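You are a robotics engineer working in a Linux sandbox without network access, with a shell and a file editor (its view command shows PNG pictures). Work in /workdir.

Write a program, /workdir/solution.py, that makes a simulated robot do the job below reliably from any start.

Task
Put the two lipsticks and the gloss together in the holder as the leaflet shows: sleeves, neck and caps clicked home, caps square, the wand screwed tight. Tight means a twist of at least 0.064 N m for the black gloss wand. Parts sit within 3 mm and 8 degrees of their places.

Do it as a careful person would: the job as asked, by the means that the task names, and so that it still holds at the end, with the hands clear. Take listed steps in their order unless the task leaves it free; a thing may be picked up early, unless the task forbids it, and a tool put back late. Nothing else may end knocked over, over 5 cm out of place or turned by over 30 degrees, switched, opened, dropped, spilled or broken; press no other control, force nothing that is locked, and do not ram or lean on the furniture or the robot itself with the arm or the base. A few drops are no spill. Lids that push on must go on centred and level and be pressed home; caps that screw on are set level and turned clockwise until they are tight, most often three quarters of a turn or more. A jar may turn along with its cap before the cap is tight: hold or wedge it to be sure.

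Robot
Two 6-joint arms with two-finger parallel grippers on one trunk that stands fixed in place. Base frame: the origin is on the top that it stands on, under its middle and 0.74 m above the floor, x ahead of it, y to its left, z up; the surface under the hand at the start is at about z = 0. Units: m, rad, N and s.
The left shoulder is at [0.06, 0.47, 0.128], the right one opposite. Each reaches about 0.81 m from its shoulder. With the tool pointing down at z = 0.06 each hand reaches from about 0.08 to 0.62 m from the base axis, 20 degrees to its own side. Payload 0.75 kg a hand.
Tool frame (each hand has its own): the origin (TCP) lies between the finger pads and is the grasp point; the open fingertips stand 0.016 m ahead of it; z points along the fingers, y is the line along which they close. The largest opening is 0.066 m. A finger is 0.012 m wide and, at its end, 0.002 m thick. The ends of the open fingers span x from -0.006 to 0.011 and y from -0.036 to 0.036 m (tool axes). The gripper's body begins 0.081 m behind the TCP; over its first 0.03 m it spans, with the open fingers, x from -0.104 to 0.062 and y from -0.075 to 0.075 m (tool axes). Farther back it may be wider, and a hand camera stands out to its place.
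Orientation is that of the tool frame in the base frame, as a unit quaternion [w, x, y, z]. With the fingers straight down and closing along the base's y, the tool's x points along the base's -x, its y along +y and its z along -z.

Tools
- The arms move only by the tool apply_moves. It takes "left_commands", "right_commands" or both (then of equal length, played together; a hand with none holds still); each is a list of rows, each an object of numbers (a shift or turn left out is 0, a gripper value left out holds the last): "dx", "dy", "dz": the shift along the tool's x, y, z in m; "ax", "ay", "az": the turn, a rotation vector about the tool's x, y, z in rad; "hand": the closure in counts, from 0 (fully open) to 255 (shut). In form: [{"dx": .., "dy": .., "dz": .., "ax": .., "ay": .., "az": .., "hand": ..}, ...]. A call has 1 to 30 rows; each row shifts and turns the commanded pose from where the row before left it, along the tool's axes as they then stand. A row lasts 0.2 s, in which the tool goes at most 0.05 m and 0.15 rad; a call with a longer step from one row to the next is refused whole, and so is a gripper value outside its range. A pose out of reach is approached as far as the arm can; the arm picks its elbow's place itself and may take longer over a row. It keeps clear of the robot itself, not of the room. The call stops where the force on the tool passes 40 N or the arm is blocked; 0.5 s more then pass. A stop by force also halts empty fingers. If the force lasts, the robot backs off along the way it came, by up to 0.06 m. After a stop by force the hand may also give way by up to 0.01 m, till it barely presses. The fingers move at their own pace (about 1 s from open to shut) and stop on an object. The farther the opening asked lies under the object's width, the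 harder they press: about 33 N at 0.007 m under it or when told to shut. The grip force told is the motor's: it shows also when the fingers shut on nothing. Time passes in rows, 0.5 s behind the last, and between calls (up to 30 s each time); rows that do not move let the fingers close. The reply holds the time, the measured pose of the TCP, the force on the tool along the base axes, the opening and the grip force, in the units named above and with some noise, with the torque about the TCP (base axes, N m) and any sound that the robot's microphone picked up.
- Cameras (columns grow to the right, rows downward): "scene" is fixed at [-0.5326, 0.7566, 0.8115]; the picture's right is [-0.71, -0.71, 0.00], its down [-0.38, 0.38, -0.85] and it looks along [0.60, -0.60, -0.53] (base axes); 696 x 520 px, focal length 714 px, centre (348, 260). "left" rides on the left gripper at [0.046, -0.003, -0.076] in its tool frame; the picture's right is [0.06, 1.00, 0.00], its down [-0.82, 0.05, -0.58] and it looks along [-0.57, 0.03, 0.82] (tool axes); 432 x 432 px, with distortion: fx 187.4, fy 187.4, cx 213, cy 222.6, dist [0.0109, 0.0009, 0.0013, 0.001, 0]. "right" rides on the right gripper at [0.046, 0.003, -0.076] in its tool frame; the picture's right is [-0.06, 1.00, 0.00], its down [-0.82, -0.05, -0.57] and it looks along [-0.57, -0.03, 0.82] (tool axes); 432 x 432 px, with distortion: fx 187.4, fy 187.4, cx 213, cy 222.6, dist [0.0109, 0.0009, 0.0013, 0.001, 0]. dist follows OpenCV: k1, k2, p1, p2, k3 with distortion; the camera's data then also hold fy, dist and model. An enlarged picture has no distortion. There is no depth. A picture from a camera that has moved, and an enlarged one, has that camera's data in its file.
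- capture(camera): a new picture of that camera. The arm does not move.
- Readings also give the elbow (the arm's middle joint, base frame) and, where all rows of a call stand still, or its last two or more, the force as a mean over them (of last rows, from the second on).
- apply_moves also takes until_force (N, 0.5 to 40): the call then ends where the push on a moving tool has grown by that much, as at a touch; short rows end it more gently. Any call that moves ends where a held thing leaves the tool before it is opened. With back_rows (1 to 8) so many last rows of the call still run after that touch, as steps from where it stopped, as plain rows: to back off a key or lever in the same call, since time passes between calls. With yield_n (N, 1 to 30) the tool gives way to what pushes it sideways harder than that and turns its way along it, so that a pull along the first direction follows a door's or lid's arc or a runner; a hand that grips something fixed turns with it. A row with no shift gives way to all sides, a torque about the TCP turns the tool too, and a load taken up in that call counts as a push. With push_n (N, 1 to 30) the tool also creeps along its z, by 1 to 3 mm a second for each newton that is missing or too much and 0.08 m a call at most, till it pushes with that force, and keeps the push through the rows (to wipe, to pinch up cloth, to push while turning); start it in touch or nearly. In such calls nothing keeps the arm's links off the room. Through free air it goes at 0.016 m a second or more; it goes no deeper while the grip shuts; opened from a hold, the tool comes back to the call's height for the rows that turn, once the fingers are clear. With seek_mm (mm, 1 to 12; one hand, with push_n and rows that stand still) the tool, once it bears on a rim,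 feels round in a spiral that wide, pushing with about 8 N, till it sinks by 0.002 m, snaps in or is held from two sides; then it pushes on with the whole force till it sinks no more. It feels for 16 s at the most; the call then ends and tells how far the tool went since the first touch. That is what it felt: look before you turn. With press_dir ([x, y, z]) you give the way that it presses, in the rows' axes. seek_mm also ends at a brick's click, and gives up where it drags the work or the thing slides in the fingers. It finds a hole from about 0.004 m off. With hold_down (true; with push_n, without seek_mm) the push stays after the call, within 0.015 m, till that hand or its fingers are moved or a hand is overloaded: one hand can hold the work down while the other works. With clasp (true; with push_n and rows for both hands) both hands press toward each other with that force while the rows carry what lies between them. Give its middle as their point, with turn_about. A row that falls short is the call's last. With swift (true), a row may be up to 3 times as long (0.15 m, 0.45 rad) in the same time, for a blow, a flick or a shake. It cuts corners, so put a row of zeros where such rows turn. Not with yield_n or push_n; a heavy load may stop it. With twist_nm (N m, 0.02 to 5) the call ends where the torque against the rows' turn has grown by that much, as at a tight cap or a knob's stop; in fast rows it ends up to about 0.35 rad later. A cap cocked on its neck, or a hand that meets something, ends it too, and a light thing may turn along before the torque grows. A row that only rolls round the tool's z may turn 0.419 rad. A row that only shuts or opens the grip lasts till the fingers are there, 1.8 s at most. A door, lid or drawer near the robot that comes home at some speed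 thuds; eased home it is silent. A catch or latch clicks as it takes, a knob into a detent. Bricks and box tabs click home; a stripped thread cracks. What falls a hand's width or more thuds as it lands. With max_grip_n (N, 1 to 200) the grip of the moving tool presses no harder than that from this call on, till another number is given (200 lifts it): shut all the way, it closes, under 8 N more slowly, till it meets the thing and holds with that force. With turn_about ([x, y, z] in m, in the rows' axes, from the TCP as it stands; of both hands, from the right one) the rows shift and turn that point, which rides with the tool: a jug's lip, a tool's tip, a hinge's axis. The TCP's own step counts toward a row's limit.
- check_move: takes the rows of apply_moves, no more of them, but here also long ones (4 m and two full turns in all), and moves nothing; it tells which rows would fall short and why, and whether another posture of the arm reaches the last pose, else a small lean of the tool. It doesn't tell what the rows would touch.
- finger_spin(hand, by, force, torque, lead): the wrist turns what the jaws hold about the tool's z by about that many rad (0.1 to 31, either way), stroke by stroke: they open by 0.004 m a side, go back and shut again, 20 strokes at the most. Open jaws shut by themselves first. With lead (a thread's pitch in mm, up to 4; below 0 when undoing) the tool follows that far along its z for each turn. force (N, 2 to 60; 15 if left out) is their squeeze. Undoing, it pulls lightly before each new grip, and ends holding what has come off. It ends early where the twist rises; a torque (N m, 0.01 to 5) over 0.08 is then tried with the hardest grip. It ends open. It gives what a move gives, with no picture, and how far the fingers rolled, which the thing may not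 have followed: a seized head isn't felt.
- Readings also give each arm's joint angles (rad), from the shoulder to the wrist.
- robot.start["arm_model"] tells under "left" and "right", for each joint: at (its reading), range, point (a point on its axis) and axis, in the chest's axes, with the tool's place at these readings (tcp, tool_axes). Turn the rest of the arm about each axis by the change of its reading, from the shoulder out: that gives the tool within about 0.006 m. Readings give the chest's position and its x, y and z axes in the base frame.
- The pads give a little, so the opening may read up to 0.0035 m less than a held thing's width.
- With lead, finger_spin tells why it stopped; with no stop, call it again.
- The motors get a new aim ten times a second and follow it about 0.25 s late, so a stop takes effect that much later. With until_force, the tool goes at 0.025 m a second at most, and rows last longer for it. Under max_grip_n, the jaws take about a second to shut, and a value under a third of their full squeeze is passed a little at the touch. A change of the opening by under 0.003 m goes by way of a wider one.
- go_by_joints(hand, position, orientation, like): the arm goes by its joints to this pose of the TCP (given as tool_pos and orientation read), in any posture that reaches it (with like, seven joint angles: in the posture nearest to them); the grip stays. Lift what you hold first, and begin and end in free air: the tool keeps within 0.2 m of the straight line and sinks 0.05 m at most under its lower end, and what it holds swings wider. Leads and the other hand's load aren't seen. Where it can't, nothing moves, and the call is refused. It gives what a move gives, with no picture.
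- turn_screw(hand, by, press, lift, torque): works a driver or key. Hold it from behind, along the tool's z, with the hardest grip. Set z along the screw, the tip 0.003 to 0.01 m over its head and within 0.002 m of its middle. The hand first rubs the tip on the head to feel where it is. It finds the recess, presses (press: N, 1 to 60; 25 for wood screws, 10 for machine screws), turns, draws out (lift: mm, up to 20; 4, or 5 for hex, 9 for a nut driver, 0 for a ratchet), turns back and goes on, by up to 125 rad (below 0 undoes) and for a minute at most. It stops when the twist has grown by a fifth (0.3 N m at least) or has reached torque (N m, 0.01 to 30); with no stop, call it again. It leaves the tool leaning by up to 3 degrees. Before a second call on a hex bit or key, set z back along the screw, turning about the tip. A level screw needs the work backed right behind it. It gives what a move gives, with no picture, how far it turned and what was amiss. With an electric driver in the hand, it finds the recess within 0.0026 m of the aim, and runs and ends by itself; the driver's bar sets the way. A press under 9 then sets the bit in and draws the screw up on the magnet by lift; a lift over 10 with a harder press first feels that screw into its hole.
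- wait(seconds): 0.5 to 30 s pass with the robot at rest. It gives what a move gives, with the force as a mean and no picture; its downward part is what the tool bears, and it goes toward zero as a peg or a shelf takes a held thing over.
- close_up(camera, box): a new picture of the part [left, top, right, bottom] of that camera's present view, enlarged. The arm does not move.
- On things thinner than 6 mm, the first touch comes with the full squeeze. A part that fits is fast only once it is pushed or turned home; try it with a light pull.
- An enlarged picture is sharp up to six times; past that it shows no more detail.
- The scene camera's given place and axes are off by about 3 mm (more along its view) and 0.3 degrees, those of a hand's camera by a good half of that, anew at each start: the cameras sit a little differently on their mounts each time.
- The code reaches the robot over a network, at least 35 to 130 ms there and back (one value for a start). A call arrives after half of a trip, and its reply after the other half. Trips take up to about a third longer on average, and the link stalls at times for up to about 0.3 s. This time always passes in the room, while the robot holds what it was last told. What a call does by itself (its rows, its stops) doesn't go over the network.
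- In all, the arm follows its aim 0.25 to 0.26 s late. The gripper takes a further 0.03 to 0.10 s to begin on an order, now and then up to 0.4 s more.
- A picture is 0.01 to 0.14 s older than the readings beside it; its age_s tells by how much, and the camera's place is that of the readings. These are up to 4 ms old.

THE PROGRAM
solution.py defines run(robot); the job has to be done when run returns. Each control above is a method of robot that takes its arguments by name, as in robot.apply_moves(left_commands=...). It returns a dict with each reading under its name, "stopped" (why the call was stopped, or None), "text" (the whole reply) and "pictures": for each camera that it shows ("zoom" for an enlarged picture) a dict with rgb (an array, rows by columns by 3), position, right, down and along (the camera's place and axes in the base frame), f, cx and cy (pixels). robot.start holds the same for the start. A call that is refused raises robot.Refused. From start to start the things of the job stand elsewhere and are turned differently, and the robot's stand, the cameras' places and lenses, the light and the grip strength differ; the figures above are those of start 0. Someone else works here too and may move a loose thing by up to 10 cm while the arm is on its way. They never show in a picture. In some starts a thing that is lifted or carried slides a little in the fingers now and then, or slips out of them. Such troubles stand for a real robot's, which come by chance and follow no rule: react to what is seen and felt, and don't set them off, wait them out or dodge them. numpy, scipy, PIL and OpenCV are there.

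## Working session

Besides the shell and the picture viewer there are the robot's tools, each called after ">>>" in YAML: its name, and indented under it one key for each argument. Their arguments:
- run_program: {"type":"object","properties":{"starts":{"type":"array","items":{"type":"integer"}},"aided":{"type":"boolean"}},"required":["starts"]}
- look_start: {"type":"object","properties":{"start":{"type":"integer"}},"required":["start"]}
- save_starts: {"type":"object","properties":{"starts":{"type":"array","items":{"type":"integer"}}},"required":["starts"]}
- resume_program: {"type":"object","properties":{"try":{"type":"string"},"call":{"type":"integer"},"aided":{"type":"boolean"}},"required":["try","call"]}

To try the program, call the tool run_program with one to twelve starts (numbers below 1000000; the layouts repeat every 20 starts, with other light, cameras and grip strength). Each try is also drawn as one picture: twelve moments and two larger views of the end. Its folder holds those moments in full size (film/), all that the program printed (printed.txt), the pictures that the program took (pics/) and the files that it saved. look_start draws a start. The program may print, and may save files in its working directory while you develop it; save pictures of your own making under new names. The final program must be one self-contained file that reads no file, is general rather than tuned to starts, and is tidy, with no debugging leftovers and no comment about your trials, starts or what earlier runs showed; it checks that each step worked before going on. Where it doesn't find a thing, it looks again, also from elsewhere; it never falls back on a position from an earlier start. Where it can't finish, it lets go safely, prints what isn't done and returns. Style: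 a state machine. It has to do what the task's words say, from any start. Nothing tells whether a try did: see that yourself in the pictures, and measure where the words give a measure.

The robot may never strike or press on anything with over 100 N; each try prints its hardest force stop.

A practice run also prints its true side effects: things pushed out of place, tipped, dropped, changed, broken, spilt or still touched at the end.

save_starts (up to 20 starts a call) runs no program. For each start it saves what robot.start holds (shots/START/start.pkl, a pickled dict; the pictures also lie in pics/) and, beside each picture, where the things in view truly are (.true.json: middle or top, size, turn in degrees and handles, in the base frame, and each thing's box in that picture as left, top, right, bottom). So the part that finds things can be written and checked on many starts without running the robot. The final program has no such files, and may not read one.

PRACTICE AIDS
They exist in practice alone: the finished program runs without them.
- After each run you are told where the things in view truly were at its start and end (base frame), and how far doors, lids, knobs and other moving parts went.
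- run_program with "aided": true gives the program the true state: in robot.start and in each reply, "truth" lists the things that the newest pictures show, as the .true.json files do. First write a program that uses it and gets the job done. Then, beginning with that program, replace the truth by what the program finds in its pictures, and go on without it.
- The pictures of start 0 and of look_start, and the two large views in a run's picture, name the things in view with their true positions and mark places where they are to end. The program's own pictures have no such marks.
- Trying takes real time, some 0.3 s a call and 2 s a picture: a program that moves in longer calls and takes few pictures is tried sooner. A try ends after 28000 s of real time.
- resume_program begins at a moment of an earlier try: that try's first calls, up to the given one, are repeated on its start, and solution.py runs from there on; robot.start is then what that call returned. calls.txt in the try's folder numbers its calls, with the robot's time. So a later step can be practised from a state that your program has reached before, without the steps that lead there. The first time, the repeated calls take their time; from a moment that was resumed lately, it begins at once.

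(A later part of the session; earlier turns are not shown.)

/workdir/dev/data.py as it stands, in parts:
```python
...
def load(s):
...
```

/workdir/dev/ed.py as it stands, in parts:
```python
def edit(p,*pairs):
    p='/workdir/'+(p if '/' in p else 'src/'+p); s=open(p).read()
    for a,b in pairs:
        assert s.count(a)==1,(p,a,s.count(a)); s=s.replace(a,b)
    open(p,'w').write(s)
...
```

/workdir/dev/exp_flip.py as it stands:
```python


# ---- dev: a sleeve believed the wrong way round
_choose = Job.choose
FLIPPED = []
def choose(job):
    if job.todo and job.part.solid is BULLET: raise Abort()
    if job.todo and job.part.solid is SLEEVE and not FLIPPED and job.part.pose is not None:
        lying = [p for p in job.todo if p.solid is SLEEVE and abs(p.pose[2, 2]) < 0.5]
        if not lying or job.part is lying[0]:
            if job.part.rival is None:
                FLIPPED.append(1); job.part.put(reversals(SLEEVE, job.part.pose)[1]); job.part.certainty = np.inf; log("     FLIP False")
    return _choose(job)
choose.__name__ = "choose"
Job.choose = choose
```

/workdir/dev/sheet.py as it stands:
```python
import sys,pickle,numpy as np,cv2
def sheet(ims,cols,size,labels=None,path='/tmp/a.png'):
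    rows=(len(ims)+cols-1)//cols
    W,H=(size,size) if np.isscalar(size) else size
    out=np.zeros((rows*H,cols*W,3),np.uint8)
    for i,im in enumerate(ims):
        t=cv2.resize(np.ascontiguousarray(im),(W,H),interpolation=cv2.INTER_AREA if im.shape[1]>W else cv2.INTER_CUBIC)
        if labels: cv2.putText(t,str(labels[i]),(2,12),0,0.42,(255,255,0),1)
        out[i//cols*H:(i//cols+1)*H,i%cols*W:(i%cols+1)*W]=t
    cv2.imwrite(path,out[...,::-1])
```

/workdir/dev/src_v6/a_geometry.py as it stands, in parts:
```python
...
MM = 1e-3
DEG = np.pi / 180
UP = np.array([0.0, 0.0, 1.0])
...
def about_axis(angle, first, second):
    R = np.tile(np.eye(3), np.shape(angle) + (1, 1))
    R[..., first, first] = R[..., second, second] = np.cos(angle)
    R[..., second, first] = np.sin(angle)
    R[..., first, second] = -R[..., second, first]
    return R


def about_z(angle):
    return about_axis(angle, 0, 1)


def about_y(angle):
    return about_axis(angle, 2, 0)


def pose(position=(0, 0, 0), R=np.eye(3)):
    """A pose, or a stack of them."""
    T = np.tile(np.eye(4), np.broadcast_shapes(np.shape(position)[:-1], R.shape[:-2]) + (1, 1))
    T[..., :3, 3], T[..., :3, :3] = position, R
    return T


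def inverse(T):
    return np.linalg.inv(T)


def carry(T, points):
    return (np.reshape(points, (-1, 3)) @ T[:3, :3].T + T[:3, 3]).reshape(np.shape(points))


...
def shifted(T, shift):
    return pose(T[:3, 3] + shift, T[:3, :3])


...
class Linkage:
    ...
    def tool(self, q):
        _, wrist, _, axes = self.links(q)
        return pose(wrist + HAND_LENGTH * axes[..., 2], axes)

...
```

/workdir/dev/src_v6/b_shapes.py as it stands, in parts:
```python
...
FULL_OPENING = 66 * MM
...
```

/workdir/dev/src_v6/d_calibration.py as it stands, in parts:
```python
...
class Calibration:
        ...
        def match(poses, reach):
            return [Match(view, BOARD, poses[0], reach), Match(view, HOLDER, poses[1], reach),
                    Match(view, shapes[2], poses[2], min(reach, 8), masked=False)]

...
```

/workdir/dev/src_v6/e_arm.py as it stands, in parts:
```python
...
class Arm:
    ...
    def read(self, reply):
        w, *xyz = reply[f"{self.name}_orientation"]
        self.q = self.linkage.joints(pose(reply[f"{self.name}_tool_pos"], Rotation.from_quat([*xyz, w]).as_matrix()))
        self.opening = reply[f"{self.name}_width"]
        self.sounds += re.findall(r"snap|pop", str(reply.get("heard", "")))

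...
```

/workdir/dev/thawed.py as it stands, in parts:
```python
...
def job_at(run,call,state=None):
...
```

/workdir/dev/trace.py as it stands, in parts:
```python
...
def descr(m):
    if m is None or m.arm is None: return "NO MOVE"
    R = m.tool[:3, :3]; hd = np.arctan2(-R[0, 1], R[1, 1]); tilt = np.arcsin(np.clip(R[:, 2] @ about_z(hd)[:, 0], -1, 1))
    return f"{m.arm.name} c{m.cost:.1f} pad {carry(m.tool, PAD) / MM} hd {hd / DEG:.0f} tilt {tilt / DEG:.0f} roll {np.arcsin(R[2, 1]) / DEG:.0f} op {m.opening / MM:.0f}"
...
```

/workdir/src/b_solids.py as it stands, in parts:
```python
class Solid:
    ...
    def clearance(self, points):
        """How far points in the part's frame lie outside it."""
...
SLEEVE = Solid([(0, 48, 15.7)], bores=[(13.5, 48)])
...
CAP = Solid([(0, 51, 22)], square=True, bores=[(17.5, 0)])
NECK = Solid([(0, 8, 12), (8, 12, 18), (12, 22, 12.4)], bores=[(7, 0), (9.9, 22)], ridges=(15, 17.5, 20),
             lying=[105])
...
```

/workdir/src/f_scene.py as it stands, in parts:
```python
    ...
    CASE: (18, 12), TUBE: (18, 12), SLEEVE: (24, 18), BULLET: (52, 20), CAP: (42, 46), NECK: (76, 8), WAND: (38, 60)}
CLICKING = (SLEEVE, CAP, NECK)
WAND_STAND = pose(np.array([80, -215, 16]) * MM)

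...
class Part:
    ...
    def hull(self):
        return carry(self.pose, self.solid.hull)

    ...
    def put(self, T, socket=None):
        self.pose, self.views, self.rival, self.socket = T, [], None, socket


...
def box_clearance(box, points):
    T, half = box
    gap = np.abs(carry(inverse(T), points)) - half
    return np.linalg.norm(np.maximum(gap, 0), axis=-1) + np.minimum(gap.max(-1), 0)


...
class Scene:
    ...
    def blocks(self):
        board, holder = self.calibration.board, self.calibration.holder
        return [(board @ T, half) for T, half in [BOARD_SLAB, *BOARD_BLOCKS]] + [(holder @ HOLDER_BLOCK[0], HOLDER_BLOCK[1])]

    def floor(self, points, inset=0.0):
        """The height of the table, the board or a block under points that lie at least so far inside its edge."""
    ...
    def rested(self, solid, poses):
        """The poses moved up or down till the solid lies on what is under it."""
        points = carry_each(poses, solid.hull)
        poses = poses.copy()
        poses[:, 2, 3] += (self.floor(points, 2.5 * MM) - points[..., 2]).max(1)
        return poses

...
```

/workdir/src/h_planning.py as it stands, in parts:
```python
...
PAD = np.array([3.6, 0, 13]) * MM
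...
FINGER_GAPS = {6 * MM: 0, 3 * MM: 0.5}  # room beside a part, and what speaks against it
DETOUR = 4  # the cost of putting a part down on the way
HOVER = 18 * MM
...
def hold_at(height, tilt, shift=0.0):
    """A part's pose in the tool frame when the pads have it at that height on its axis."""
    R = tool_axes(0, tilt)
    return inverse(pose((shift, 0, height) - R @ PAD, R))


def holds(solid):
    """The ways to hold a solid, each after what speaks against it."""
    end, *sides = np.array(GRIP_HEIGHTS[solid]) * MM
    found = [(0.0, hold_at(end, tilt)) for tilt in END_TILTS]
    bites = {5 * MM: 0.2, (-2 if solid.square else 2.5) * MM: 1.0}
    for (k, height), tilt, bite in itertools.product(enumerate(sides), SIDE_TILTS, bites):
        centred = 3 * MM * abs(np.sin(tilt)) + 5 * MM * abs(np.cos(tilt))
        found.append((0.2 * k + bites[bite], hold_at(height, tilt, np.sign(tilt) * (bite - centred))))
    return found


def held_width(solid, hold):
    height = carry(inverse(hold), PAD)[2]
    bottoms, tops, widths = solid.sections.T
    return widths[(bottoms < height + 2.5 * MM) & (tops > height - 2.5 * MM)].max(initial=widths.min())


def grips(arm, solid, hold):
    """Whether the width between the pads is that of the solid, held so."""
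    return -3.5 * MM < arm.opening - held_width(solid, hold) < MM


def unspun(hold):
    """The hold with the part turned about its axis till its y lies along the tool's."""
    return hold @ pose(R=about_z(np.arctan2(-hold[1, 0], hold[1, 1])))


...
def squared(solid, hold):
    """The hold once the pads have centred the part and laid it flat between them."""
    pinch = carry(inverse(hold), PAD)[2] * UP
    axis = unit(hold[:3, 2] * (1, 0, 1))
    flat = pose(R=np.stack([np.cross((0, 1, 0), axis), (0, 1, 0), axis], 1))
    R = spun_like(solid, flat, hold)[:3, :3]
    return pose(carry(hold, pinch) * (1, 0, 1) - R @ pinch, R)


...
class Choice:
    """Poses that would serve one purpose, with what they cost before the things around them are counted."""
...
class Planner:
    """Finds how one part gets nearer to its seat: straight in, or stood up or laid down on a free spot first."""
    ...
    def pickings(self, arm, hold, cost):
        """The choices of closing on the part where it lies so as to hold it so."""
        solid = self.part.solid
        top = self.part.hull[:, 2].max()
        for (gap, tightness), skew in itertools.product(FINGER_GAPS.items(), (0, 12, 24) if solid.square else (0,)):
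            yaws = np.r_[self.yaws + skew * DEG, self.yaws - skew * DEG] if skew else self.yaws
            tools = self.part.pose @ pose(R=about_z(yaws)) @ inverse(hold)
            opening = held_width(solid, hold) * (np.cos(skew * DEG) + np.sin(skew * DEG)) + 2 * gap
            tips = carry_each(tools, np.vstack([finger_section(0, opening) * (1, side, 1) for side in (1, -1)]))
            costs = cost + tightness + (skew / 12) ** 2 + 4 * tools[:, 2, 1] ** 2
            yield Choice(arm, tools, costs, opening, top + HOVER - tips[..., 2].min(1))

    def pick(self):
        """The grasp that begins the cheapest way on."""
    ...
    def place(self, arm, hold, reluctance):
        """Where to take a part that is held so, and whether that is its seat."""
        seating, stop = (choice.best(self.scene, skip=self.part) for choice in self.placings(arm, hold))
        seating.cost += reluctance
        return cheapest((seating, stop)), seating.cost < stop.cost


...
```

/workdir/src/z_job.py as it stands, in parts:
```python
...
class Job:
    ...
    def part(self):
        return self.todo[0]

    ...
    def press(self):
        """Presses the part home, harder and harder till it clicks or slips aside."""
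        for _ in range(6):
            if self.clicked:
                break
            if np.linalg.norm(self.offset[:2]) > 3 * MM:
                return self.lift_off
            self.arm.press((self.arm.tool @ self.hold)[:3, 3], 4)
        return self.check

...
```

```bash
cd /workdir; awk '/FLIP/{p=1} p' runs/055_start608/trace.txt | grep -v -E "travel|settle|move " | sed -n '1,150p' | cut -c1-190
```

```text
     FLIP False
[137 t194] choose gold sleeve
     pick left c0.5 pad [221.5 132.7  15.1] hd -145 tilt -45 roll -0 op 28 cpu 1
[137 t194] approach gold sleeve
     refind True score 0.55 shift [ 1.1 -0.3 -0.9] [223.1 132.7  24.3] tilt 180 | true tilt 0 err [1.3 0.7 0.3] agree [25  0 98]
     this way by -33
[144 t209] grasp gold sleeve
     width 14.2
[148 t216] bring gold sleeve
     to left c10.3 pad [142.8 119.7   7.2] hd -180 tilt 46 roll 0 op 24 | hold d[-1.1 -0.1 -1.7] r[0. 1. 0.]
     held [152.8 120.8  28.7] tilt 91 | true tilt 90 err [ 0.1 -1.9  0.7]
[152 t221] set_down gold sleeve
         level 1.5 [-0.4  0.   1.4] [-3.8, 5.7, 3.2]
         level -3.0 [-0.6 -0.1  0.2] [2.7, -2.7, 9.2]
[160 t230] choose gold sleeve
     pick left c1.8 pad [142.7 119.8   8.7] hd -0 tilt 55 roll -4 op 28 cpu 1
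[160 t230] approach gold sleeve
     refind True score 0.28 shift [-0.   0.1  0.9] [152.7 119.8   8.7] tilt 90 | true tilt 90 err [ 1.  -0.9  0.7] agree [ 0  0 65]
     this way by 22
[166 t246] grasp gold sleeve
     width 14.1
[169 t250] bring gold sleeve
     to left c3.3 pad [342.4  46.1  57.8] hd 19 tilt -35 roll -0 op 24 | hold d[-0.1  0.   0. ] r[-0.1  0.2 -0.1]
     held [343.1  48.7  79.3] tilt 1 | true tilt 179 err [0.2 0.6 0.3]
[173 t255] insert gold sleeve
         level 19.5 [-0.5 -0.2 19.4] [2.9, -2.5, 3.7]
         level 15.0 [ 0.6 -0.7 13.7] [-0.1, 0.5, 3.5]
         level 10.5 [-0.1  0.   8.8] [6.2, -5.5, 2.9]
         level 6.0 [-0.1  0.   4.7] [-8.8, 9.7, 0.8]
         level 1.5 [ 0.1 -0.3  0.1] [2.9, -3.2, 4.5]
         level -3.0 [-0.1 -0.3 -1.2] [5.2, -2.9, 7.7]
[181 t262] press gold sleeve
         press [ 0.1 -0.2 -1.6] [-2.1, -0.1, 16.0]
         press [ 2.6  1.2 -2.1] [2.6, -7.5, 20.6]
         press [ 5.1  2.7 -2.8] [-13.7, 2.3, 23.3]
[184 t264] lift_off gold sleeve
         out 4.5 [ 0.7 -0.9  7.7] [-4.1, 4.4, -5.9]
         out 9.0 [ 0.5 -0.9  8.1] [-2.6, 2.3, -6.1]
         out 13.5 [-0.4 -0.3 12.6] [-1.2, 0.2, -6.6]
         out 18.0 [ 0.8 -1.4 18.9] [-0.8, 0.7, -5.6]
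         out 22.5 [ 0.  -1.  23.6] [12.5, -11.5, -2.2]
         out 27.0 [ 0.1 -1.  27.8] [0.2, 0.0, -6.7]
         out 31.5 [ 0.2 -1.  30.8] [-1.0, 0.5, -6.6]
[192 t270] bring gold sleeve
     to left c3.3 pad [342.2  46.3  57.8] hd 19 tilt -35 roll -0 op 24 | hold d[5.4 0.  1.6] r[0.  7.5 0. ]
     held [340.4  46.2  81.2] tilt 7 | true tilt 173 err [-0.4 -0.   0.2]
[196 t272] bring gold sleeve
     to left c2.0 pad [343.5  46.4  56. ] hd 9 tilt -27 roll -0 op 24 | hold d[ 0.2 -0.  -0.4] r[ 0.1 -0.2  0. ]
     held [341.1  43.7  77.3] tilt 0 | true tilt 179 err [-0.6  0.5  0.3]
[200 t275] insert gold sleeve
         level 19.5 [-0.3 -0.2 18.6] [3.2, -3.1, 4.0]
         level 15.0 [ 0.1  0.3 14.1] [10.9, -10.1, -0.5]
         level 10.5 [-1.   0.9 10.1] [14.2, -14.8, 1.3]
         level 6.0 [-1.4  0.7  2.5] [3.3, -2.6, 4.5]
         level 1.5 [-1.   0.9  1.4] [7.6, -6.9, 1.3]
         level -3.0 [-1.3  1.1 -1. ] [12.7, -10.9, 15.5]
[212 t285] press gold sleeve
         press [-1.2  1.3 -1.1] [-3.7, 0.5, 15.7]
         press [ 0.3  1.9 -1.4] [1.2, -6.0, 19.9]
         press [ 3.3  2.4 -3.5] [0.2, -9.1, 23.1]
[215 t287] lift_off gold sleeve
         out 4.5 [-0.2 -0.   4.6] [0.1, -1.4, -6.3]
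         out 9.0 [-0.2  0.4  8.4] [-0.3, 0.0, -7.4]
         out 13.5 [-0.8  1.3 13.3] [-1.6, -0.2, -6.4]
         out 18.0 [-1.2  1.5 15.3] [-13.9, 15.2, -2.6]
         out 22.5 [-0.3  0.6 20.8] [-1.2, 0.6, -6.5]
         out 27.0 [ 0.4  0.8 26.1] [1.0, -1.6, -6.1]
         out 31.5 [-0.   1.2 29.9] [-1.3, -0.1, -6.0]
         out 36.0 [-0.2  1.7 33.7] [-0.9, 0.3, -6.5]
[224 t294] bring gold sleeve
     to left c4.5 pad [152.6 119.5  28.5] hd -75 tilt -29 roll -0 op 24 | hold d[-0.1  0.  -4. ] r[-0.1 -2.  -0.1]
     held [149.9 119.8  44.9] tilt 2 | true tilt 174 err [ 1.5 -2.2  1.9] <<<
[228 t299] set_down gold sleeve
         level 1.5 [ 0.  -0.5  1.5] [1.7, -4.6, 6.2]
         level -3.0 [ 0.  -0.5  1.4] [0.3, -0.8, 13.2]
[235 t307] choose gold sleeve
     pick left c0.0 pad [152.4 120.   41. ] hd -74 tilt 0 roll 0 op 28 cpu 1
[235 t307] approach gold sleeve
     refind True score 0.45 shift [-2.   5.3 -1.1] [150.4 125.3  22.9] tilt 0 | true tilt 180 err [-0.   0.3 -1.1] agree [  0   0 100]
     this way by 41
[240 t312] grasp gold sleeve
     width 14.6
[245 t318] bring gold sleeve
     to left c0.0 pad [342.   46.3  62.9] hd -11 tilt -0 roll 0 op 24 | hold d[-0.4 -0.1 -1.5] r[ 0.2 -0.   0. ]
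     held [343.8  47.8  77.8] tilt 0 | true tilt 179 err [ 0.1  0.5 -0.2]
[249 t322] insert gold sleeve
         level 19.5 [ 0.6 -1.2 25.1] [4.6, -5.9, 20.1]
   #258 apply_moves stopped: stopped in row 2 (left hand): the force on the tool changed by as much as was asked; the commanded pose now lies on the row's line, as far along as the tool got 
     seek -1 18 s [ 2.1 -0.9 20.1] ["left joints allow a turn about the tool's z of: [3.665, -2.269]"]
[258 t346] lift_off gold sleeve
         out 4.5 [-0.2  0.2  3.3] [-0.8, 2.4, -4.9]
         out 9.0 [-0.4 -0.1  7.8] [-1.7, 3.3, -6.2]
         out 13.5 [-0.4 -0.3 11.5] [-1.8, 2.3, -6.4]
[262 t348] bring gold sleeve
     to left c0.0 pad [342.6  46.1  57.2] hd -11 tilt 1 roll 0 op 24 | hold d[ 1.3  0.1 -5.7] r[ 0.   1.2 -0. ]
     held [340.4  46.8  79.2] tilt 2 | true tilt 178 err [-0.4  0.5  1.2]
[266 t350] insert gold sleeve
         level 19.5 [ 1.5 -1.7 25. ] [5.4, -5.9, 24.5]
   #275 apply_moves stopped: stopped in row 2 (left hand): the force on the tool changed by as much as was asked; the commanded pose now lies on the row's line, as far along as the tool got 
     seek -1 18 s [-0.2  1.4 19.2] ["left joints allow a turn about the tool's z of: [3.665, -2.269]"]
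[275 t374] lift_off gold sleeve
         out 4.5 [ 0.5 -0.7  6. ] [-1.7, 3.8, -6.1]
         out 9.0 [-0.1  0.4  7.3] [0.9, -1.9, -3.4]
         out 13.5 [ 0.3 -0.6 12.8] [-1.2, 2.7, -6.9]
[279 t377] bring gold sleeve
     to left c4.5 pad [433.  137.   41.2] hd -45 tilt 1 roll 0 op 24 | hold d[-1.7 -0.1 -7.1] r[ 0.2 -3.7  0. ]
     held [431.  139.3  53. ] tilt 3 | true tilt 177 err [-0.6  0.7  1. ]
[283 t381] bring gold sleeve
     to left c4.5 pad [433.1 137.1  34.2] hd -45 tilt -2 roll 1 op 24 | hold d[ 0.1 -0.3  0.2] r[0.3 0.2 0. ]
     held [433.5 136.6  49.4] tilt 0 | true tilt 179 err [-0.   0.   0.4]
[287 t384] set_down gold sleeve
         level -3.0 [-0.3 -0.1  0.5] [6.9, -4.9, 15.0]
[294 t392] choose gold sleeve
     pick left c0.0 pad [432.6 137.5  49. ] hd -41 tilt 0 roll 0 op 28 cpu 1
[294 t392] approach gold sleeve
     refind True score 0.49 shift [-0.2  0.2 -0.2] [432.3 137.7  31.8] tilt 0 | true tilt 180 err [-0.2  0.2 -0.2] agree [ 35   0 100]
     this way by 41
[299 t396] grasp gold sleeve
     width 14.6
[305 t403] bring gold sleeve
     to left c0.0 pad [341.1  46.4  64.2] hd -11 tilt -0 roll 0 op 24 | hold d[-0.6  0.1 -0.9] r[ 0.1 -0.4  0. ]
     held [343.4  45.   80.1] tilt 1 | true tilt 180 err [-0.3 -0.3  0.1]
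[309 t407] insert gold sleeve
         level 19.5 [ 0.6 -1.2 24.9] [4.3, -6.3, 20.4]
         level 15.0 [ 1.1 -2.  22.9] [7.2, -8.1, 24.9]
   #319 apply_moves stopped: stopped in row 2 (left hand): the force on the tool changed by as much as was asked; the commanded pose now lies on the row's line, as far along as the tool got 
     seek -1 18 s [-4.5  0.9 14.6] ["left joints allow a turn about the tool's z of: [3.84, -2.269]"]
[319 t432] lift_off gold sleeve
         out 4.5 [-0.3  0.1  3.7] [-1.6, 2.7, -5.9]
         out 9.0 [-0.1  0.4  6.5] [1.9, -1.6, -5.9]
         out 13.5 [ 0.3 -0.  10.4] [-0.4, 0.6, -7.0]
         out 18.0 [ 0.2  0.1 14.3] [0.1, 0.8, -6.3]
[324 t435] bring gold sleeve
     to left c0.0 pad [341.1  46.5  64.2] hd -11 tilt -0 roll 0 op 24 | hold d[ -5.6   0.1 -10. ] r[-0.  -9.8 -0. ]
     held [344.7  47.1  83.6] tilt 9 | true tilt 171 err [-0.  -0.3  0.6]
[328 t437] bring gold sleeve
     to left c0.3 pad [340.8  46.7  54.9] hd -11 tilt -10 roll 0 op 24 | hold d[ 0.1 -0.2 -0. ] r[-0.   0.1 -0. ]
     held [343.5  47.2  80.4] tilt 0 | true tilt 180 err [-0.2 -0.1  0.4]
[332 t440] insert gold sleeve
         level 19.5 [ 0.4 -1.2 24.2] [8.9, -9.5, 21.2]
         level 15.0 [ 0.8 -1.7 23.8] [-1.2, 2.9, 20.5]
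   #342 apply_moves stopped: stopped in row 3 (left hand): the force on the tool changed by as much as was asked; the commanded pose now lies on the row's line, as far along as the tool got 
     seek -1 14 s [ 9.1 -1.  18.7] ["left joints allow a turn about the tool's z of: [3.665, -2.269]"]
[342 t460] lift_off gold sleeve
         out 4.5 [-0.1  0.6  5.3] [5.5, -8.1, -1.9]
         out 9.0 [ 0.2 -0.   7.1] [-1.6, 2.0, -5.4]
         out 13.5 [-0.   0.3 12.4] [-2.4, 2.4, -5.8]
[346 t464] bring gold sleeve
     to left c4.5 pad [431.7 148.5  38.9] hd -45 tilt -10 roll 0 op 24 | hold d[ 9.6  0.1 -5.5] r[-0.1 16.5 -0. ]
     held [430.2 151.4  53.6] tilt 17 | true tilt 163 err [-0.3 -0.3  0.6]
```

```bash
cd /workdir; for s in 601 612 610; do echo == $s; awk '/turn_over/{p=1} p' runs/055_start$s/trace.txt | grep -v -E "travel|settle|move |level|press \[" | sed -n '1,22p' | cut -c1-170; done
```

```text
== 601
[252 t334] turn_over silver sleeve
[252 t334] choose silver sleeve
     pick right c1.0 pad [290.1 -63.6  58.2] hd -17 tilt -55 roll 0 op 28 cpu 2
[252 t334] approach silver sleeve
     refind True score 0.44 shift [ 0.1  0.3 -0.7] [289.9 -63.1  47.5] tilt 180 | true tilt 180 err [ 0.7 -0.4 -0.5] agree [ 0 64 96]
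[255 t341] grasp silver sleeve
         out 4.5 [-0.4  0.1  2.6] [0.3, 1.0, -6.5]
         out 9.0 [-0.3 -0.2  7. ] [-1.8, -0.2, -7.5]
         out 13.5 [-0.5 -0.1 12.2] [-1.1, 0.2, -6.4]
         out 18.0 [-0.4  0.1 16.5] [-1.3, 0.0, -7.4]
         out 22.5 [-0.1  0.1 21.5] [-1.5, -0.7, -7.5]
         out 27.0 [-0.2  0.2 25.9] [-0.1, -0.6, -7.1]
     width 14.4
[265 t351] bring silver sleeve
     to right c14.0 pad [375.3  98.2  17. ] hd 60 tilt 34 roll -0 op 24 | hold d[1.3 0.  0.3] r[ 0.1 -0.6  0.1]
     held [378.6 107.   33.1] tilt 89 | true tilt 90 err [0.3 1.2 1.1]
[269 t356] set_down silver sleeve
[276 t364] choose silver sleeve
     pick left c3.1 pad [388.8 121.5  15.5] hd -120 tilt 60 roll -1 op 28 cpu 1
[276 t364] approach silver sleeve
     refind True score 0.43 shift [-2.7 -0.7  5.3] [377.6 106.1  20.9] tilt 90 | true tilt 90 err [-0.7 -1.7  4.9] <<< agree [ 0  0 95]
     this way by -15
== 612
[270 t386] turn_over silver sleeve
[270 t386] choose silver sleeve
     pick left c0.9 pad [292.3  -9.7  48. ] hd -177 tilt -45 roll 0 op 28 cpu 1
[270 t386] approach silver sleeve
     refind True score 0.24 shift [-0.4  1.2  0.2] [292.5  -8.5  48.2] tilt 180 | true tilt 180 err [-0.5 -0.2  0.2] agree [ 0 97 94]
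[276 t399] grasp silver sleeve
     width 20.5
[278 t403] withdraw silver sleeve
[281 t407] choose silver sleeve
     pick right c1.2 pad [292.2  -8.3  58.2] hd 160 tilt -55 roll 0 op 28 cpu 1
[281 t407] approach silver sleeve
     refind True score 0.24 shift [-0.2 -0.9 -0.3] [292.3  -9.4  47.9] tilt 180 | true tilt 180 err [ 0.3  0.  -0.1] agree [  0 100 100]
[286 t418] grasp silver sleeve
         out 4.5 [ 0.1 -0.6  5.6] [0.2, 1.5, -5.5]
         out 9.0 [-0.5 -0.7  8.4] [0.8, -1.8, -7.1]
         out 13.5 [-0.1 -0.1 13.5] [0.4, 0.5, -5.7]
         out 18.0 [-0.2 -0.3 18. ] [-0.1, -2.6, -6.3]
         out 22.5 [-0.3 -0.5 23.3] [0.2, -1.7, -6.5]
         out 27.0 [-0.3 -0.4 25.8] [1.3, -1.8, -6.2]
     width 14.3
[298 t430] bring silver sleeve
     to right c14.4 pad [216.1 151.1  17.6] hd 60 tilt 35 roll -0 op 24 | hold d[ 0.8 -0.   0.2] r[0.1 0.1 0.1]
== 610
[311 t373] turn_over gold sleeve
[311 t373] choose gold sleeve
     pick right c1.1 pad [335.3  46.8  38.1] hd 178 tilt -55 roll 0 op 28 cpu 1
[311 t373] approach gold sleeve
     refind True score 0.39 shift [ 0.1 -0.4  0. ] [335.8  46.4  48.2] tilt 180 | true tilt 180 err [-0.1 -0.   0.2] agree [ 0 95 96]
[317 t386] grasp gold sleeve
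     width 21.5
[320 t391] withdraw gold sleeve
[323 t395] choose gold sleeve
     pick left c1.2 pad [336.1  46.6  58.2] hd -156 tilt 55 roll 0 op 28 cpu 1
[323 t395] approach gold sleeve
     refind True score 0.42 shift [ 0.2  0.1 -0.3] [336.   46.6  47.9] tilt 180 | true tilt 180 err [ 0.1  0.2 -0.1] agree [40 62  0]
[328 t405] grasp gold sleeve
         out 4.5 [ 0.2 -0.3  5.4] [3.5, -2.6, -6.3]
         out 9.0 [-0.4  0.2  6.9] [-4.7, 3.8, -2.8]
         out 13.5 [-0.8  0.2 13.8] [-2.5, 1.4, -6.6]
         out 18.0 [-0.9  0.4 15.9] [-6.4, 4.7, -6.0]
         out 22.5 [-0.3  0.2 22.7] [-2.2, 2.2, -6.6]
         out 27.0 [ 0.1  0.3 26.2] [-6.3, 5.1, -5.1]
     width 14.3
[337 t414] bring gold sleeve
     to left c21.9 pad [180.7  69.9   8.7] hd -120 tilt -34 roll -0 op 24 | hold d[0.5 0.1 0.5] r[-0.1  0.5  0.1]
```

```bash
cd /workdir; python3 - <<'E'
import glob,re,collections
C=collections.defaultdict(collections.Counter)
for r in sorted(glob.glob('runs/0[345]*/trace.txt')):
    if r[5:8] in('054','055') or '053_start569' in r: continue
    L=open(r).read().split('\n'); i=0
    for i,l in enumerate(L):
        m=re.match(r'\[\d+ t\d+\] press (\w+) (\w+)',l)
        if not m: continue
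        n=0;snap=False
        for k in L[i+1:]:
            if k.startswith('['): break
            n+=k.strip().startswith('press'); snap|='snap' in k
        nxt=k.split()[2] if k.startswith('[') else '?'
        C[m[2]][(n,snap,nxt)]+=1
        if nxt!='check' or (n and not snap): print(r,l,n,snap,nxt)
for k,v in C.items(): print(k,sorted(v.items()))
E
```

```text
runs/038_start306/trace.txt [409 t548] press wiper neck 4 False recover
runs/038_start306/trace.txt [433 t572] press wiper neck 4 False recover
runs/038_start306/trace.txt [456 t592] press wiper neck 6 False check
runs/053_start573/trace.txt [466 t667] press wiper neck 2 False lift_off
neck [((0, False, 'check'), 53), ((1, True, 'check'), 4), ((2, False, 'lift_off'), 1), ((4, False, 'recover'), 2), ((6, False, 'check'), 1)]
sleeve [((0, False, 'check'), 105), ((1, True, 'check'), 10)]
cap [((0, False, 'check'), 55), ((1, True, 'check'), 38), ((2, True, 'check'), 13), ((3, True, 'check'), 3), ((4, True, 'check'), 2), ((5, True, 'check'), 3)]
```

```bash
cd /workdir/dev; python3 - <<'E'
from ed import *
edit('f_scene.py',("CLICKING = (SLEEVE, CAP, NECK)\n","CLICKING = {SLEEVE: 2, CAP: 6, NECK: 3}  # the parts that click home, and how many presses each is given\n"))
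edit('z_job.py',("        for _ in range(6):\n            if self.clicked:","        for _ in range(CLICKING[self.part.solid]):\n            if self.clicked:"))
edit('h_planning.py',
("""        top = self.part.hull[:, 2].max()
""","""        top = self.part.hull[:, 2].max()
        mouth = -np.inf if self.part.socket is None else self.part.socket[2, 3] + self.part.sunk
"""),
("""            costs = cost + tightness + (skew / 12) ** 2 + 4 * tools[:, 2, 1] ** 2
            yield Choice(arm, tools, costs, opening, top + HOVER - tips[..., 2].min(1))
""","""            lowest = tips[..., 2].min(1)
            costs = np.where(lowest > mouth, cost + tightness + (skew / 12) ** 2 + 4 * tools[:, 2, 1] ** 2, np.inf)
            yield Choice(arm, tools, costs, opening, top + HOVER - lowest)
"""))
E
cd /workdir; ./mk.sh dev/trace.py dev/exp_flip.py
```

```text
2339 solution.py
```

>>> run_program:
  starts: [608,621,632,613]
  aided: true

```text
start 608: the program ran to its end; ended at 389 s after 278 calls; force stops 0; side effects: none; picture: runs/056_start608/film.png
truly, at the start (base frame, m): garnet lipstick case middle [0.26, 0.247, 0.02], turned 140.0 degrees; garnet lipstick bullet middle [0.481, -0.023, 0.018], turned 65.0 degrees; petal lipstick case middle [0.399, 0.196, 0.02], turned -55.0 degrees; petal lipstick bullet middle [0.439, -0.297, 0.018], turned 9.0 degrees; coral gloss tube middle [0.272, 0.08, 0.041], turned 8.0 degrees; gold twist sleeve middle [0.219, 0.133, 0.024], turned 55.0 degrees; garnet lipstick cap middle [0.422, 0.056, 0.034], turned -90.0 degrees; silver twist sleeve middle [0.177, -0.028, 0.024], turned 155.0 degrees; petal lipstick cap middle [0.312, 0.179, 0.034], turned 136.0 degrees; white wiper neck middle [0.303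, -0.242, 0.019], turned 173.0 degrees; black gloss wand middle [0.43, -0.225, 0.06], turned 90.0 degrees; steel lipstick holder middle [0.34, -0.01, 0.019], turned -90.0 degrees; green work board middle [0.35, -0.01, 0.035], turned -90.0 degrees; lip set leaflet middle [0.613, -0.032, 0.133], turned -91.0 degrees; white wash cloth middle [0.305, -0.442, 0.019]
truly, at the end (base frame, m): garnet lipstick case middle [0.34, 0.048, 0.03], turned -180.0 degrees; garnet lipstick bullet middle [0.481, -0.023, 0.018], turned 65.0 degrees; petal lipstick case middle [0.34, -0.01, 0.03], turned 0.0 degrees; petal lipstick bullet middle [0.439, -0.297, 0.018], turned 9.0 degrees; coral gloss tube middle [0.34, -0.068, 0.051], turned -89.0 degrees; gold twist sleeve middle [0.34, 0.048, 0.048], turned -147.0 degrees; garnet lipstick cap middle [0.422, 0.056, 0.034], turned -90.0 degrees; silver twist sleeve middle [0.34, -0.01, 0.048], turned 89.0 degrees; petal lipstick cap middle [0.312, 0.179, 0.034], turned 136.0 degrees; white wiper neck middle [0.303, -0.242, 0.019], turned 173.0 degrees; black gloss wand middle [0.43, -0.225, 0.06], turned 90.0 degrees; steel lipstick holder middle [0.34, -0.01, 0.019], turned -90.0 degrees; green work board middle [0.35, -0.01, 0.035], turned -90.0 degrees; lip set leaflet middle [0.613, -0.032, 0.133], turned -91.0 degrees; white wash cloth middle [0.305, -0.442, 0.019]
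abort

start 621: the program ran to its end; ended at 425 s after 313 calls; force stops 0; side effects: none; picture: runs/056_start621/film.png
truly, at the start (base frame, m): garnet lipstick case middle [0.384, -0.122, 0.02], turned 41.0 degrees; garnet lipstick bullet middle [0.398, 0.02, 0.026], turned 17.0 degrees; petal lipstick case middle [0.367, -0.074, 0.02], turned 85.0 degrees; petal lipstick bullet middle [0.131, -0.061, 0.018], turned 179.0 degrees; coral gloss tube middle [0.131, -0.28, 0.01], turned 12.0 degrees; gold twist sleeve middle [0.242, 0.225, 0.024], turned -130.0 degrees; garnet lipstick cap middle [0.439, 0.064, 0.026], turned 46.0 degrees; silver twist sleeve middle [0.145, -0.123, 0.008], turned -90.0 degrees; petal lipstick cap middle [0.221, 0.018, 0.034], turned -160.0 degrees; white wiper neck middle [0.321, -0.368, 0.011], turned 6.0 degrees; black gloss wand middle [0.38, -0.275, 0.06], turned 90.0 degrees; steel lipstick holder middle [0.29, -0.06, 0.019], turned -90.0 degrees; green work board middle [0.3, -0.06, 0.035], turned -90.0 degrees; lip set leaflet middle [0.565, -0.06, 0.133], turned -90.0 degrees; white wash cloth middle [0.255, -0.492, 0.019]
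truly, at the end (base frame, m): garnet lipstick case middle [0.29, -0.002, 0.03], turned 0.0 degrees; garnet lipstick bullet middle [0.398, 0.02, 0.026], turned 17.0 degrees; petal lipstick case middle [0.29, -0.059, 0.03], turned 0.0 degrees; petal lipstick bullet middle [0.131, -0.061, 0.018], turned 179.0 degrees; coral gloss tube middle [0.29, -0.117, 0.051], turned -90.0 degrees; gold twist sleeve middle [0.29, -0.002, 0.048], turned -91.0 degrees; garnet lipstick cap middle [0.439, 0.064, 0.026], turned 46.0 degrees; silver twist sleeve middle [0.29, -0.059, 0.048], turned 136.0 degrees; petal lipstick cap middle [0.221, 0.018, 0.034], turned -160.0 degrees; white wiper neck middle [0.321, -0.368, 0.011], turned 6.0 degrees; black gloss wand middle [0.38, -0.275, 0.06], turned 90.0 degrees; steel lipstick holder middle [0.29, -0.06, 0.019], turned -90.0 degrees; green work board middle [0.3, -0.06, 0.035], turned -90.0 degrees; white wash cloth middle [0.255, -0.492, 0.019]; lip set leaflet middle [0.565, -0.06, 0.133], turned -90.0 degrees
abort

start 632: the program ran to its end; ended at 468 s after 330 calls; force stops 0; side effects: none; picture: runs/056_start632/film.png
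truly, at the start (base frame, m): garnet lipstick case middle [0.161, -0.11, 0.011], turned -66.0 degrees; garnet lipstick bullet middle [0.362, -0.08, 0.026], turned -10.0 degrees; petal lipstick case middle [0.374, -0.008, 0.02], turned -29.0 degrees; petal lipstick bullet middle [0.187, 0.07, 0.026], turned -175.0 degrees; coral gloss tube middle [0.152, -0.223, 0.033], turned -18.0 degrees; gold twist sleeve middle [0.281, 0.272, 0.024], turned -73.0 degrees; garnet lipstick cap middle [0.207, 0.033, 0.034], turned -151.0 degrees; silver twist sleeve middle [0.152, -0.06, 0.008], turned 90.0 degrees; petal lipstick cap middle [0.406, 0.158, 0.034], turned -127.0 degrees; white wiper neck middle [0.126, -0.12, 0.011], turned -114.0 degrees; black gloss wand middle [0.38, -0.225, 0.06], turned 90.0 degrees; steel lipstick holder middle [0.29, -0.01, 0.019], turned -90.0 degrees; green work board middle [0.3, -0.01, 0.035], turned -90.0 degrees; lip set leaflet middle [0.543, -0.045, 0.133], turned -93.0 degrees; white wash cloth middle [0.255, -0.442, 0.019]
truly, at the end (base frame, m): garnet lipstick case middle [0.29, 0.048, 0.03], turned -180.0 degrees; garnet lipstick bullet middle [0.362, -0.08, 0.026], turned -10.0 degrees; petal lipstick case middle [0.29, -0.01, 0.03], turned -90.0 degrees; petal lipstick bullet middle [0.187, 0.07, 0.026], turned -175.0 degrees; coral gloss tube middle [0.29, -0.068, 0.051], turned -89.0 degrees; gold twist sleeve middle [0.29, 0.048, 0.048], turned -28.0 degrees; garnet lipstick cap middle [0.207, 0.033, 0.034], turned -151.0 degrees; silver twist sleeve middle [0.29, -0.01, 0.048], turned -31.0 degrees; petal lipstick cap middle [0.406, 0.158, 0.034], turned -127.0 degrees; white wiper neck middle [0.126, -0.12, 0.011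], turned -114.0 degrees; black gloss wand middle [0.38, -0.225, 0.06], turned 90.0 degrees; steel lipstick holder middle [0.29, -0.01, 0.019], turned -90.0 degrees; green work board middle [0.3, -0.01, 0.035], turned -90.0 degrees; lip set leaflet middle [0.543, -0.045, 0.133], turned -93.0 degrees; white wash cloth middle [0.255, -0.442, 0.019]; lilac tray middle [0.39, -0.705, 0.018], turned -90.0 degrees
abort

start 613: the program ran to its end; ended at 431 s after 303 calls; force stops 0; side effects: none; picture: runs/056_start613/film.png
truly, at the start (base frame, m): garnet lipstick case middle [0.207, -0.025, 0.02], turned -39.0 degrees; garnet lipstick bullet middle [0.138, -0.038, 0.018], turned -73.0 degrees; petal lipstick case middle [0.436, 0.011, 0.012], turned -66.0 degrees; petal lipstick bullet middle [0.223, 0.075, 0.026], turned -167.0 degrees; coral gloss tube middle [0.276, -0.199, 0.041], turned -79.0 degrees; gold twist sleeve middle [0.161, -0.084, 0.024], turned -179.0 degrees; garnet lipstick cap middle [0.247, 0.329, 0.026], turned -146.0 degrees; silver twist sleeve middle [0.378, -0.036, 0.032], turned -55.0 degrees; petal lipstick cap middle [0.15, 0.141, 0.026], turned 120.0 degrees; white wiper neck middle [0.183, 0.085, 0.019], turned -53.0 degrees; black gloss wand middle [0.38, -0.225, 0.06], turned 90.0 degrees; steel lipstick holder middle [0.29, -0.01, 0.019], turned -90.0 degrees; green work board middle [0.3, -0.01, 0.035], turned -90.0 degrees; lip set leaflet middle [0.565, -0.01, 0.133], turned -90.0 degrees; white wash cloth middle [0.255, -0.442, 0.019]
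truly, at the end (base frame, m): garnet lipstick case middle [0.29, 0.048, 0.03], turned 0.0 degrees; garnet lipstick bullet middle [0.138, -0.038, 0.018], turned -73.0 degrees; petal lipstick case middle [0.29, -0.01, 0.03], turned 0.0 degrees; petal lipstick bullet middle [0.223, 0.075, 0.026], turned -167.0 degrees; coral gloss tube middle [0.29, -0.068, 0.051], turned -90.0 degrees; gold twist sleeve middle [0.29, 0.048, 0.048], turned 137.0 degrees; garnet lipstick cap middle [0.247, 0.329, 0.026], turned -146.0 degrees; silver twist sleeve middle [0.29, -0.01, 0.048], turned -95.0 degrees; petal lipstick cap middle [0.15, 0.141, 0.026], turned 120.0 degrees; white wiper neck middle [0.183, 0.085, 0.019], turned -53.0 degrees; steel lipstick holder middle [0.29, -0.01, 0.019], turned -90.0 degrees; green work board middle [0.3, -0.01, 0.035], turned -90.0 degrees; lip set leaflet middle [0.565, -0.01, 0.133], turned -90.0 degrees; white wash cloth middle [0.255, -0.442, 0.019]
abort
```

```bash
cd /workdir; for s in 608 621 632 613; do echo == $s; awk '/FLIP/{p=1} p' runs/056_start$s/trace.txt | grep -E "^\[|snap|END.*sleeve" | awk '/^\[/{printf "%s ",$3; next} /snap/{printf "SNAP "; next} {print "\n"$0}' | cut -c1-700; done; cp -r src dev/src_v7
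```

```text
== 608
choose approach grasp bring set_down choose approach grasp bring insert press check choose approach grasp insert press check turn_over choose approach grasp bring set_down choose approach grasp bring insert SNAP press check advance choose approach grasp bring insert SNAP press check advance 
END gold sleeve [-0.3  0.   0. ] 0 -147.0

END silver sleeve [-0.3  0.   0. ] 0 89.0
== 621
choose approach grasp bring set_down choose approach grasp bring insert press check choose approach grasp insert press check turn_over choose approach grasp bring set_down choose approach grasp bring bring insert press SNAP check advance 
END gold sleeve [-0.2 -0.1  0. ] 0 -91.0

END silver sleeve [-0.3  0.9  0. ] 0 136.0
== 632
choose approach grasp bring set_down choose approach grasp bring insert press check choose approach grasp insert press check turn_over choose approach grasp bring set_down choose approach grasp bring insert SNAP press check advance 
END gold sleeve [-0.3 -0.1  0. ] 0 -28.0

END silver sleeve [-0.3 -0.1  0. ] 0 -31.0
== 613
choose approach grasp bring set_down choose approach grasp bring set_down choose approach grasp bring insert press check choose approach grasp insert press check turn_over choose approach grasp bring set_down choose approach grasp bring insert SNAP press check advance choose approach grasp bring insert SNAP press check advance 
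END gold sleeve [-0.1  0.1  0. ] 0 137.0

END silver sleeve [-0.1  0.1  0. ] 0 -95.0
```

```bash
cd /workdir; for s in 570 571; do echo == $s; grep -v -E "travel|settle|move " runs/053_start$s/trace.txt | awk '/DROP/{n++; buf=""} {buf=buf"\n"$0} END{print buf}' | grep -E "^\[|DROP|silver sleeve \[|neck \[|pick" | head -24 | cut -c1-170; done; cat dev/t51.py dev/lib.py
```

```text
== 570
     DROP False silver sleeve [480.3 178.8  69.1]
[287 t451] recover silver sleeve
[290 t456] survey silver sleeve
     silver sleeve [473.5 139.1   7.9] tilt 90 | true tilt 90 err [ 0.3 -0.4 -0.1] margin 17 rival 
     wiper neck [ 486.1 -146.8   11.7] tilt 0 | true tilt 0 err [-0.3 -0.3  0.7] margin 41  
[336 t515] choose silver sleeve
[336 t515] inspect silver sleeve
[342 t558] choose silver sleeve
[342 t558] inspect silver sleeve
[347 t569] choose silver sleeve
[347 t569] survey silver sleeve
     silver sleeve [473.2 139.1   8.4] tilt 90 | true tilt 90 err [-0.  -0.4  0.4] margin 14 rival 
     wiper neck [ 486.2 -146.7   11.7] tilt 0 | true tilt 0 err [-0.2 -0.3  0.7] margin 40  
[391 t629] choose silver sleeve
[391 t629] inspect silver sleeve
[395 t668] choose silver sleeve
[395 t668] inspect silver sleeve
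[400 t679] choose silver sleeve
[400 t679] survey silver sleeve
     silver sleeve [473.2 138.7   8.5] tilt 90 | true tilt 90 err [-0.1 -0.8  0.5] margin 18 rival 
     wiper neck [ 486.1 -146.7   11.9] tilt 0 | true tilt 0 err [-0.4 -0.2  0.9] margin 29  
[444 t738] choose silver sleeve
[444 t738] survey silver sleeve
     silver sleeve [473.4 139.    8.3] tilt 90 | true tilt 90 err [ 0.1 -0.5  0.3] margin 19 rival 
== 571
     DROP False wiper neck [ 167.7 -141.2  102.3]
[439 t596] recover wiper neck
[442 t601] survey wiper neck
     wiper neck [ 246.8 -204.1   17.1] tilt 105 | true tilt 105 err [-0.   0.3  1.1] margin 33  
[519 t694] choose wiper neck
[519 t694] survey wiper neck
     wiper neck [ 246.7 -204.    17.1] tilt 105 | true tilt 105 err [-0.1  0.4  1.1] margin 10 rival 
[563 t770] choose wiper neck
[563 t770] inspect wiper neck
[569 t797] choose wiper neck
[569 t797] survey wiper neck
     wiper neck [ 246.7 -204.    17.1] tilt 105 | true tilt 105 err [-0.1  0.4  1.1] margin 8 rival 
[613 t857] choose wiper neck
[613 t857] inspect wiper neck
[617 t877] choose wiper neck
[617 t877] inspect wiper neck
[622 t888] choose wiper neck
[622 t888] survey wiper neck
     wiper neck [ 246.6 -203.9   17. ] tilt 105 | true tilt 105 err [-0.2  0.4  1. ] margin 4 rival 
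[666 t948] choose wiper neck
[666 t948] survey wiper neck
     wiper neck [ 246.6 -203.7   17. ] tilt 84 | true tilt 105 err [-0.3  0.6  1. ] margin 2 rival 
[709 t1014] choose wiper neck
[709 t1014] survey wiper neck
# planner loops from random lying poses
from thawed import *
import multiprocessing as mp
np.set_printoptions(precision=1)
def chain(job,part):
    out=[]
    for k in range(6):
        m=Planner(job.scene,job.arms,part).pick()
        if not m.arm: out.append('NOPICK'); break
        hold=squared(part.solid,inverse(m.tool)@part.pose); part.put(None)
        p,seating=Planner(job.scene,job.arms,part).place(m.arm,hold,0)
        if not p.arm: out.append('NOPLACE'); break
        if seating: out.append('seat%.0f+%.0f'%(m.cost,p.cost)); break
        part.put(job.scene.rested(part.solid,(p.tool@hold)[None])[0]); part.detours.append(part.pose)
        out.append(('up' if part.pose[2,2]>0.9 else 'lie')+'%.0f+%.0f'%(m.cost,p.cost))
    return out
def work(a):
    run,seed,names=a; rnd=np.random.default_rng(seed)
    S=[s for s in pickle.load(open(f'/workdir/runs/{run}/snaps.pkl','rb')) if s['state']=='choose' and s['todo'] and s['todo'][0].split()[-1] in names]
    s=S[rnd.integers(len(S))]; job=job_at(run,s['call'],'choose'); part=job.part; part.put(None)
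    while True:
        R=about_z(rnd.uniform(0,7))@about_y(rnd.choice([part.solid.rests[2]]*4+[np.pi]*(not part.solid.slant)))
        c=carry(job.calibration.board,(rnd.uniform(-.2,.16),rnd.uniform(-.35,.33),0))
        T=job.scene.rested(part.solid,pose(c-R@part.solid.middle,R)[None])[0]; H=carry(T,part.solid.hull)
        if np.ptp(job.scene.floor(H))==0 and H[:,2].min()<0.01 and job.scene.clearance(H,part,floor=False).min()>12*MM: break
    part.put(T); t=time.process_time(); out=chain(job,part)
    return f"{run[-8:]} {seed} {part.name} {(c/MM)[:2]} axis {T[:3,2]}",out,time.process_time()-t
if __name__=='__main__':
    names=sys.argv[1].split(','); n=int(sys.argv[2])
    runs=[r.split('/')[-1] for p in ('049','050','045') for r in sorted(glob.glob(f'../runs/{p}*'))]
    with mp.Pool(2) as P: res=P.map(work,[(runs[k%len(runs)],k,names) for k in range(n)],1)
    print(Counter(tuple(re.sub(r'[\d+]','',x) for x in o) for _,o,_ in res).most_common(), np.mean([r[2] for r in res]))
    for d,o,t in res:
        if not o[-1].startswith('seat') or len(o)>3+('-1.]' in d): print(d,o)
import glob,pickle,sys,time
for f in sorted(glob.glob('/workdir/src/[a-z]_*.py')): exec(compile(open(f).read(),f,'exec'))
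from sheet import sheet
np.set_printoptions(precision=3,suppress=True,linewidth=200)
class FakeRobot:
    def __init__(s,start): s.start=start
def dots(view,shape,T,im=None,col=(255,255,0),scale=2):
    if im is None: im=cv2.resize(view.rgb,None,fx=scale,fy=scale,interpolation=cv2.INTER_CUBIC)
    P=shape.edges(inverse(T)[:3,3],False)[0]; Q=carry(T,P)
    for u in view.pixels(Q[Q[:,2]>0.02]):
        if abs(u).max()<2000: cv2.circle(im,tuple(((u+.5)*scale-.5).round().astype(int)),1,col,-1)
    return im
```

```bash
cd /workdir/dev; python3 - <<'E'
from ed import *
edit('h_planning.py',
("""        found.append((0.2 * k + bites[bite], hold_at(height, tilt, np.sign(tilt) * (bite - centred))))
    return found


def held_width(solid, hold):
    height""","""        found.append((0.2 * k + bites[bite], hold_at(height, tilt, np.sign(tilt) * (bite - centred))))
    if solid.length < FULL_OPENING - 2 * max(FINGER_GAPS):
        for R in about_axis(np.array([90, -90]) * DEG, 1, 2):
            found.append((2 * DETOUR, pose(PAD - R @ UP * solid.length / 2, R)))
    return found


def endwise(hold):
    \"\"\"Whether the pads have the part by its two ends, which serves to take it out of a tight place.\"\"\"
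    return abs(hold[1, 2]) > 0.7


def held_width(solid, hold):
    if endwise(hold):
        return solid.length
    height"""),
("""    \"\"\"The hold with the part turned about its axis till its y lies along the tool's.\"\"\"
    return hold @ pose(R=about_z(np.arctan2(-hold[1, 0], hold[1, 1])))
""","""    \"\"\"The hold with the part turned about its axis till its y lies along the tool's y, or its x if held endwise.\"\"\"
    x, y = hold[0 if endwise(hold) else 1, :2]
    return hold @ pose(R=about_z(np.arctan2(-x, y)))
"""),
("""    pinch = carry(inverse(hold), PAD)[2] * UP
""","""    if endwise(hold):
        return shifted(hold, carry(hold, solid.length / 2 * UP) * (0, -1, 0))
    pinch = carry(inverse(hold), PAD)[2] * UP
"""))
E
cat > t59.py <<'E'
# planner from lying poses hard by an edge, block or other part
from t51 import *
def chain(job,part):
    out=[]
    for k in range(6):
        m=Planner(job.scene,job.arms,part).pick()
        if not m.arm: out.append('NOPICK'); break
        hold=squared(part.solid,inverse(m.tool)@part.pose); part.put(None)
        p,seating=Planner(job.scene,job.arms,part).place(m.arm,hold,0)
        if not p.arm: out.append('NOPLACE'); break
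        if seating: out.append('seat%.0f+%.0f'%(m.cost,p.cost)); break
        part.put(job.scene.rested(part.solid,(p.tool@hold)[None])[0]); part.detours.append(part.pose)
        out.append('END'*int(endwise(hold))+('up' if part.pose[2,2]>0.9 else 'lie')+'%.0f+%.0f'%(m.cost,p.cost))
    return out
def work(a):
    run,seed,names=a; rnd=np.random.default_rng(seed)
    S=[s for s in pickle.load(open(f'/workdir/runs/{run}/snaps.pkl','rb')) if s['state']=='choose' and s['todo'] and s['todo'][0].split()[-1] in names]
    s=S[rnd.integers(len(S))]; job=job_at(run,s['call'],'choose'); part=job.part; part.put(None)
    while True:
        R=about_z(job.calibration.x[2]+(rnd.integers(4)*np.pi/2 if rnd.random()<0.6 else rnd.uniform(0,7)))@about_y(part.solid.rests[2])
        c=carry(job.calibration.board,(rnd.uniform(-.2,.16),rnd.uniform(-.35,.33),0))
        T=job.scene.rested(part.solid,pose(c-R@part.solid.middle,R)[None])[0]; H=carry(T,part.solid.skin)
        if np.ptp(job.scene.floor(H))==0 and H[:,2].min()<0.01:
            g=min(job.scene.clearance(H,part,floor=False).min(), box_clearance(job.scene.blocks[0],H).min() if H[:,2].min()<0.004 else 1)
            if 0<g<2*MM: break
    part.put(T); t=time.process_time(); out=chain(job,part)
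    return f"{run[-8:]} {seed} {part.name} {carry(inverse(job.calibration.board),c)[:2]/MM} axis {T[:3,2]}",out,time.process_time()-t
if __name__=='__main__':
    for run,call in (('053_start570',347),('053_start571',519)):
        job=job_at(run,call,'choose'); print(descr(Planner(job.scene,job.arms,job.part).pick()), chain(job,job.part))
    names=sys.argv[1].split(','); n=int(sys.argv[2])
    runs=[r.split('/')[-1] for p in ('049','051','052') for r in sorted(glob.glob(f'../runs/{p}*'))]
    with mp.Pool(2) as P: res=P.map(work,[(runs[k%len(runs)],k,names) for k in range(n)],1)
    print(Counter(tuple(re.sub(r'[\d+]','',x) for x in o) for _,o,_ in res).most_common(), np.mean([r[2] for r in res]))
    for d,o,t in res:
        if not o[-1].startswith('seat') or len(o)>4: print(d,o)
E
time python3 t59.py case,tube,sleeve,bullet,cap,neck,wand 120
```

```text
left c8.4 pad [473.5 139.    7.7] hd 180 tilt 7 roll 0 op 60 ['ENDlie8+10', 'up1+5', 'seat0+0']
right c9.8 pad [ 246.8 -204.1   17.1] hd 179 tilt -5 roll 15 op 28 ['ENDlie10+11', 'up0+7', 'seat0+0']
[(('up', 'seat'), 36), (('lie', 'up', 'seat'), 30), (('seat',), 26), (('ENDlie', 'up', 'seat'), 17), (('NOPICK',), 5), (('lie', 'seat'), 4), (('ENDlie', 'seat'), 2)] 3.2583699300583344
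start578 52 gloss wand [134.2 -88.3] axis [0.  1.  0.1] ['NOPICK']
start466 72 gloss wand [-56.3   6.3] axis [-0.  -1.   0.1] ['NOPICK']
start562 102 silver sleeve [ 28.3 100.8] axis [-0.8  0.6  0. ] ['NOPICK']
start574 105 garnet bullet [131.1  65.4] axis [-0.2  1.   0. ] ['NOPICK']
start466 108 garnet case [  6.2 107.8] axis [0.9 0.4 0. ] ['NOPICK']
real	3m57.782s
user	7m0.327s
sys	0m11.595s
```

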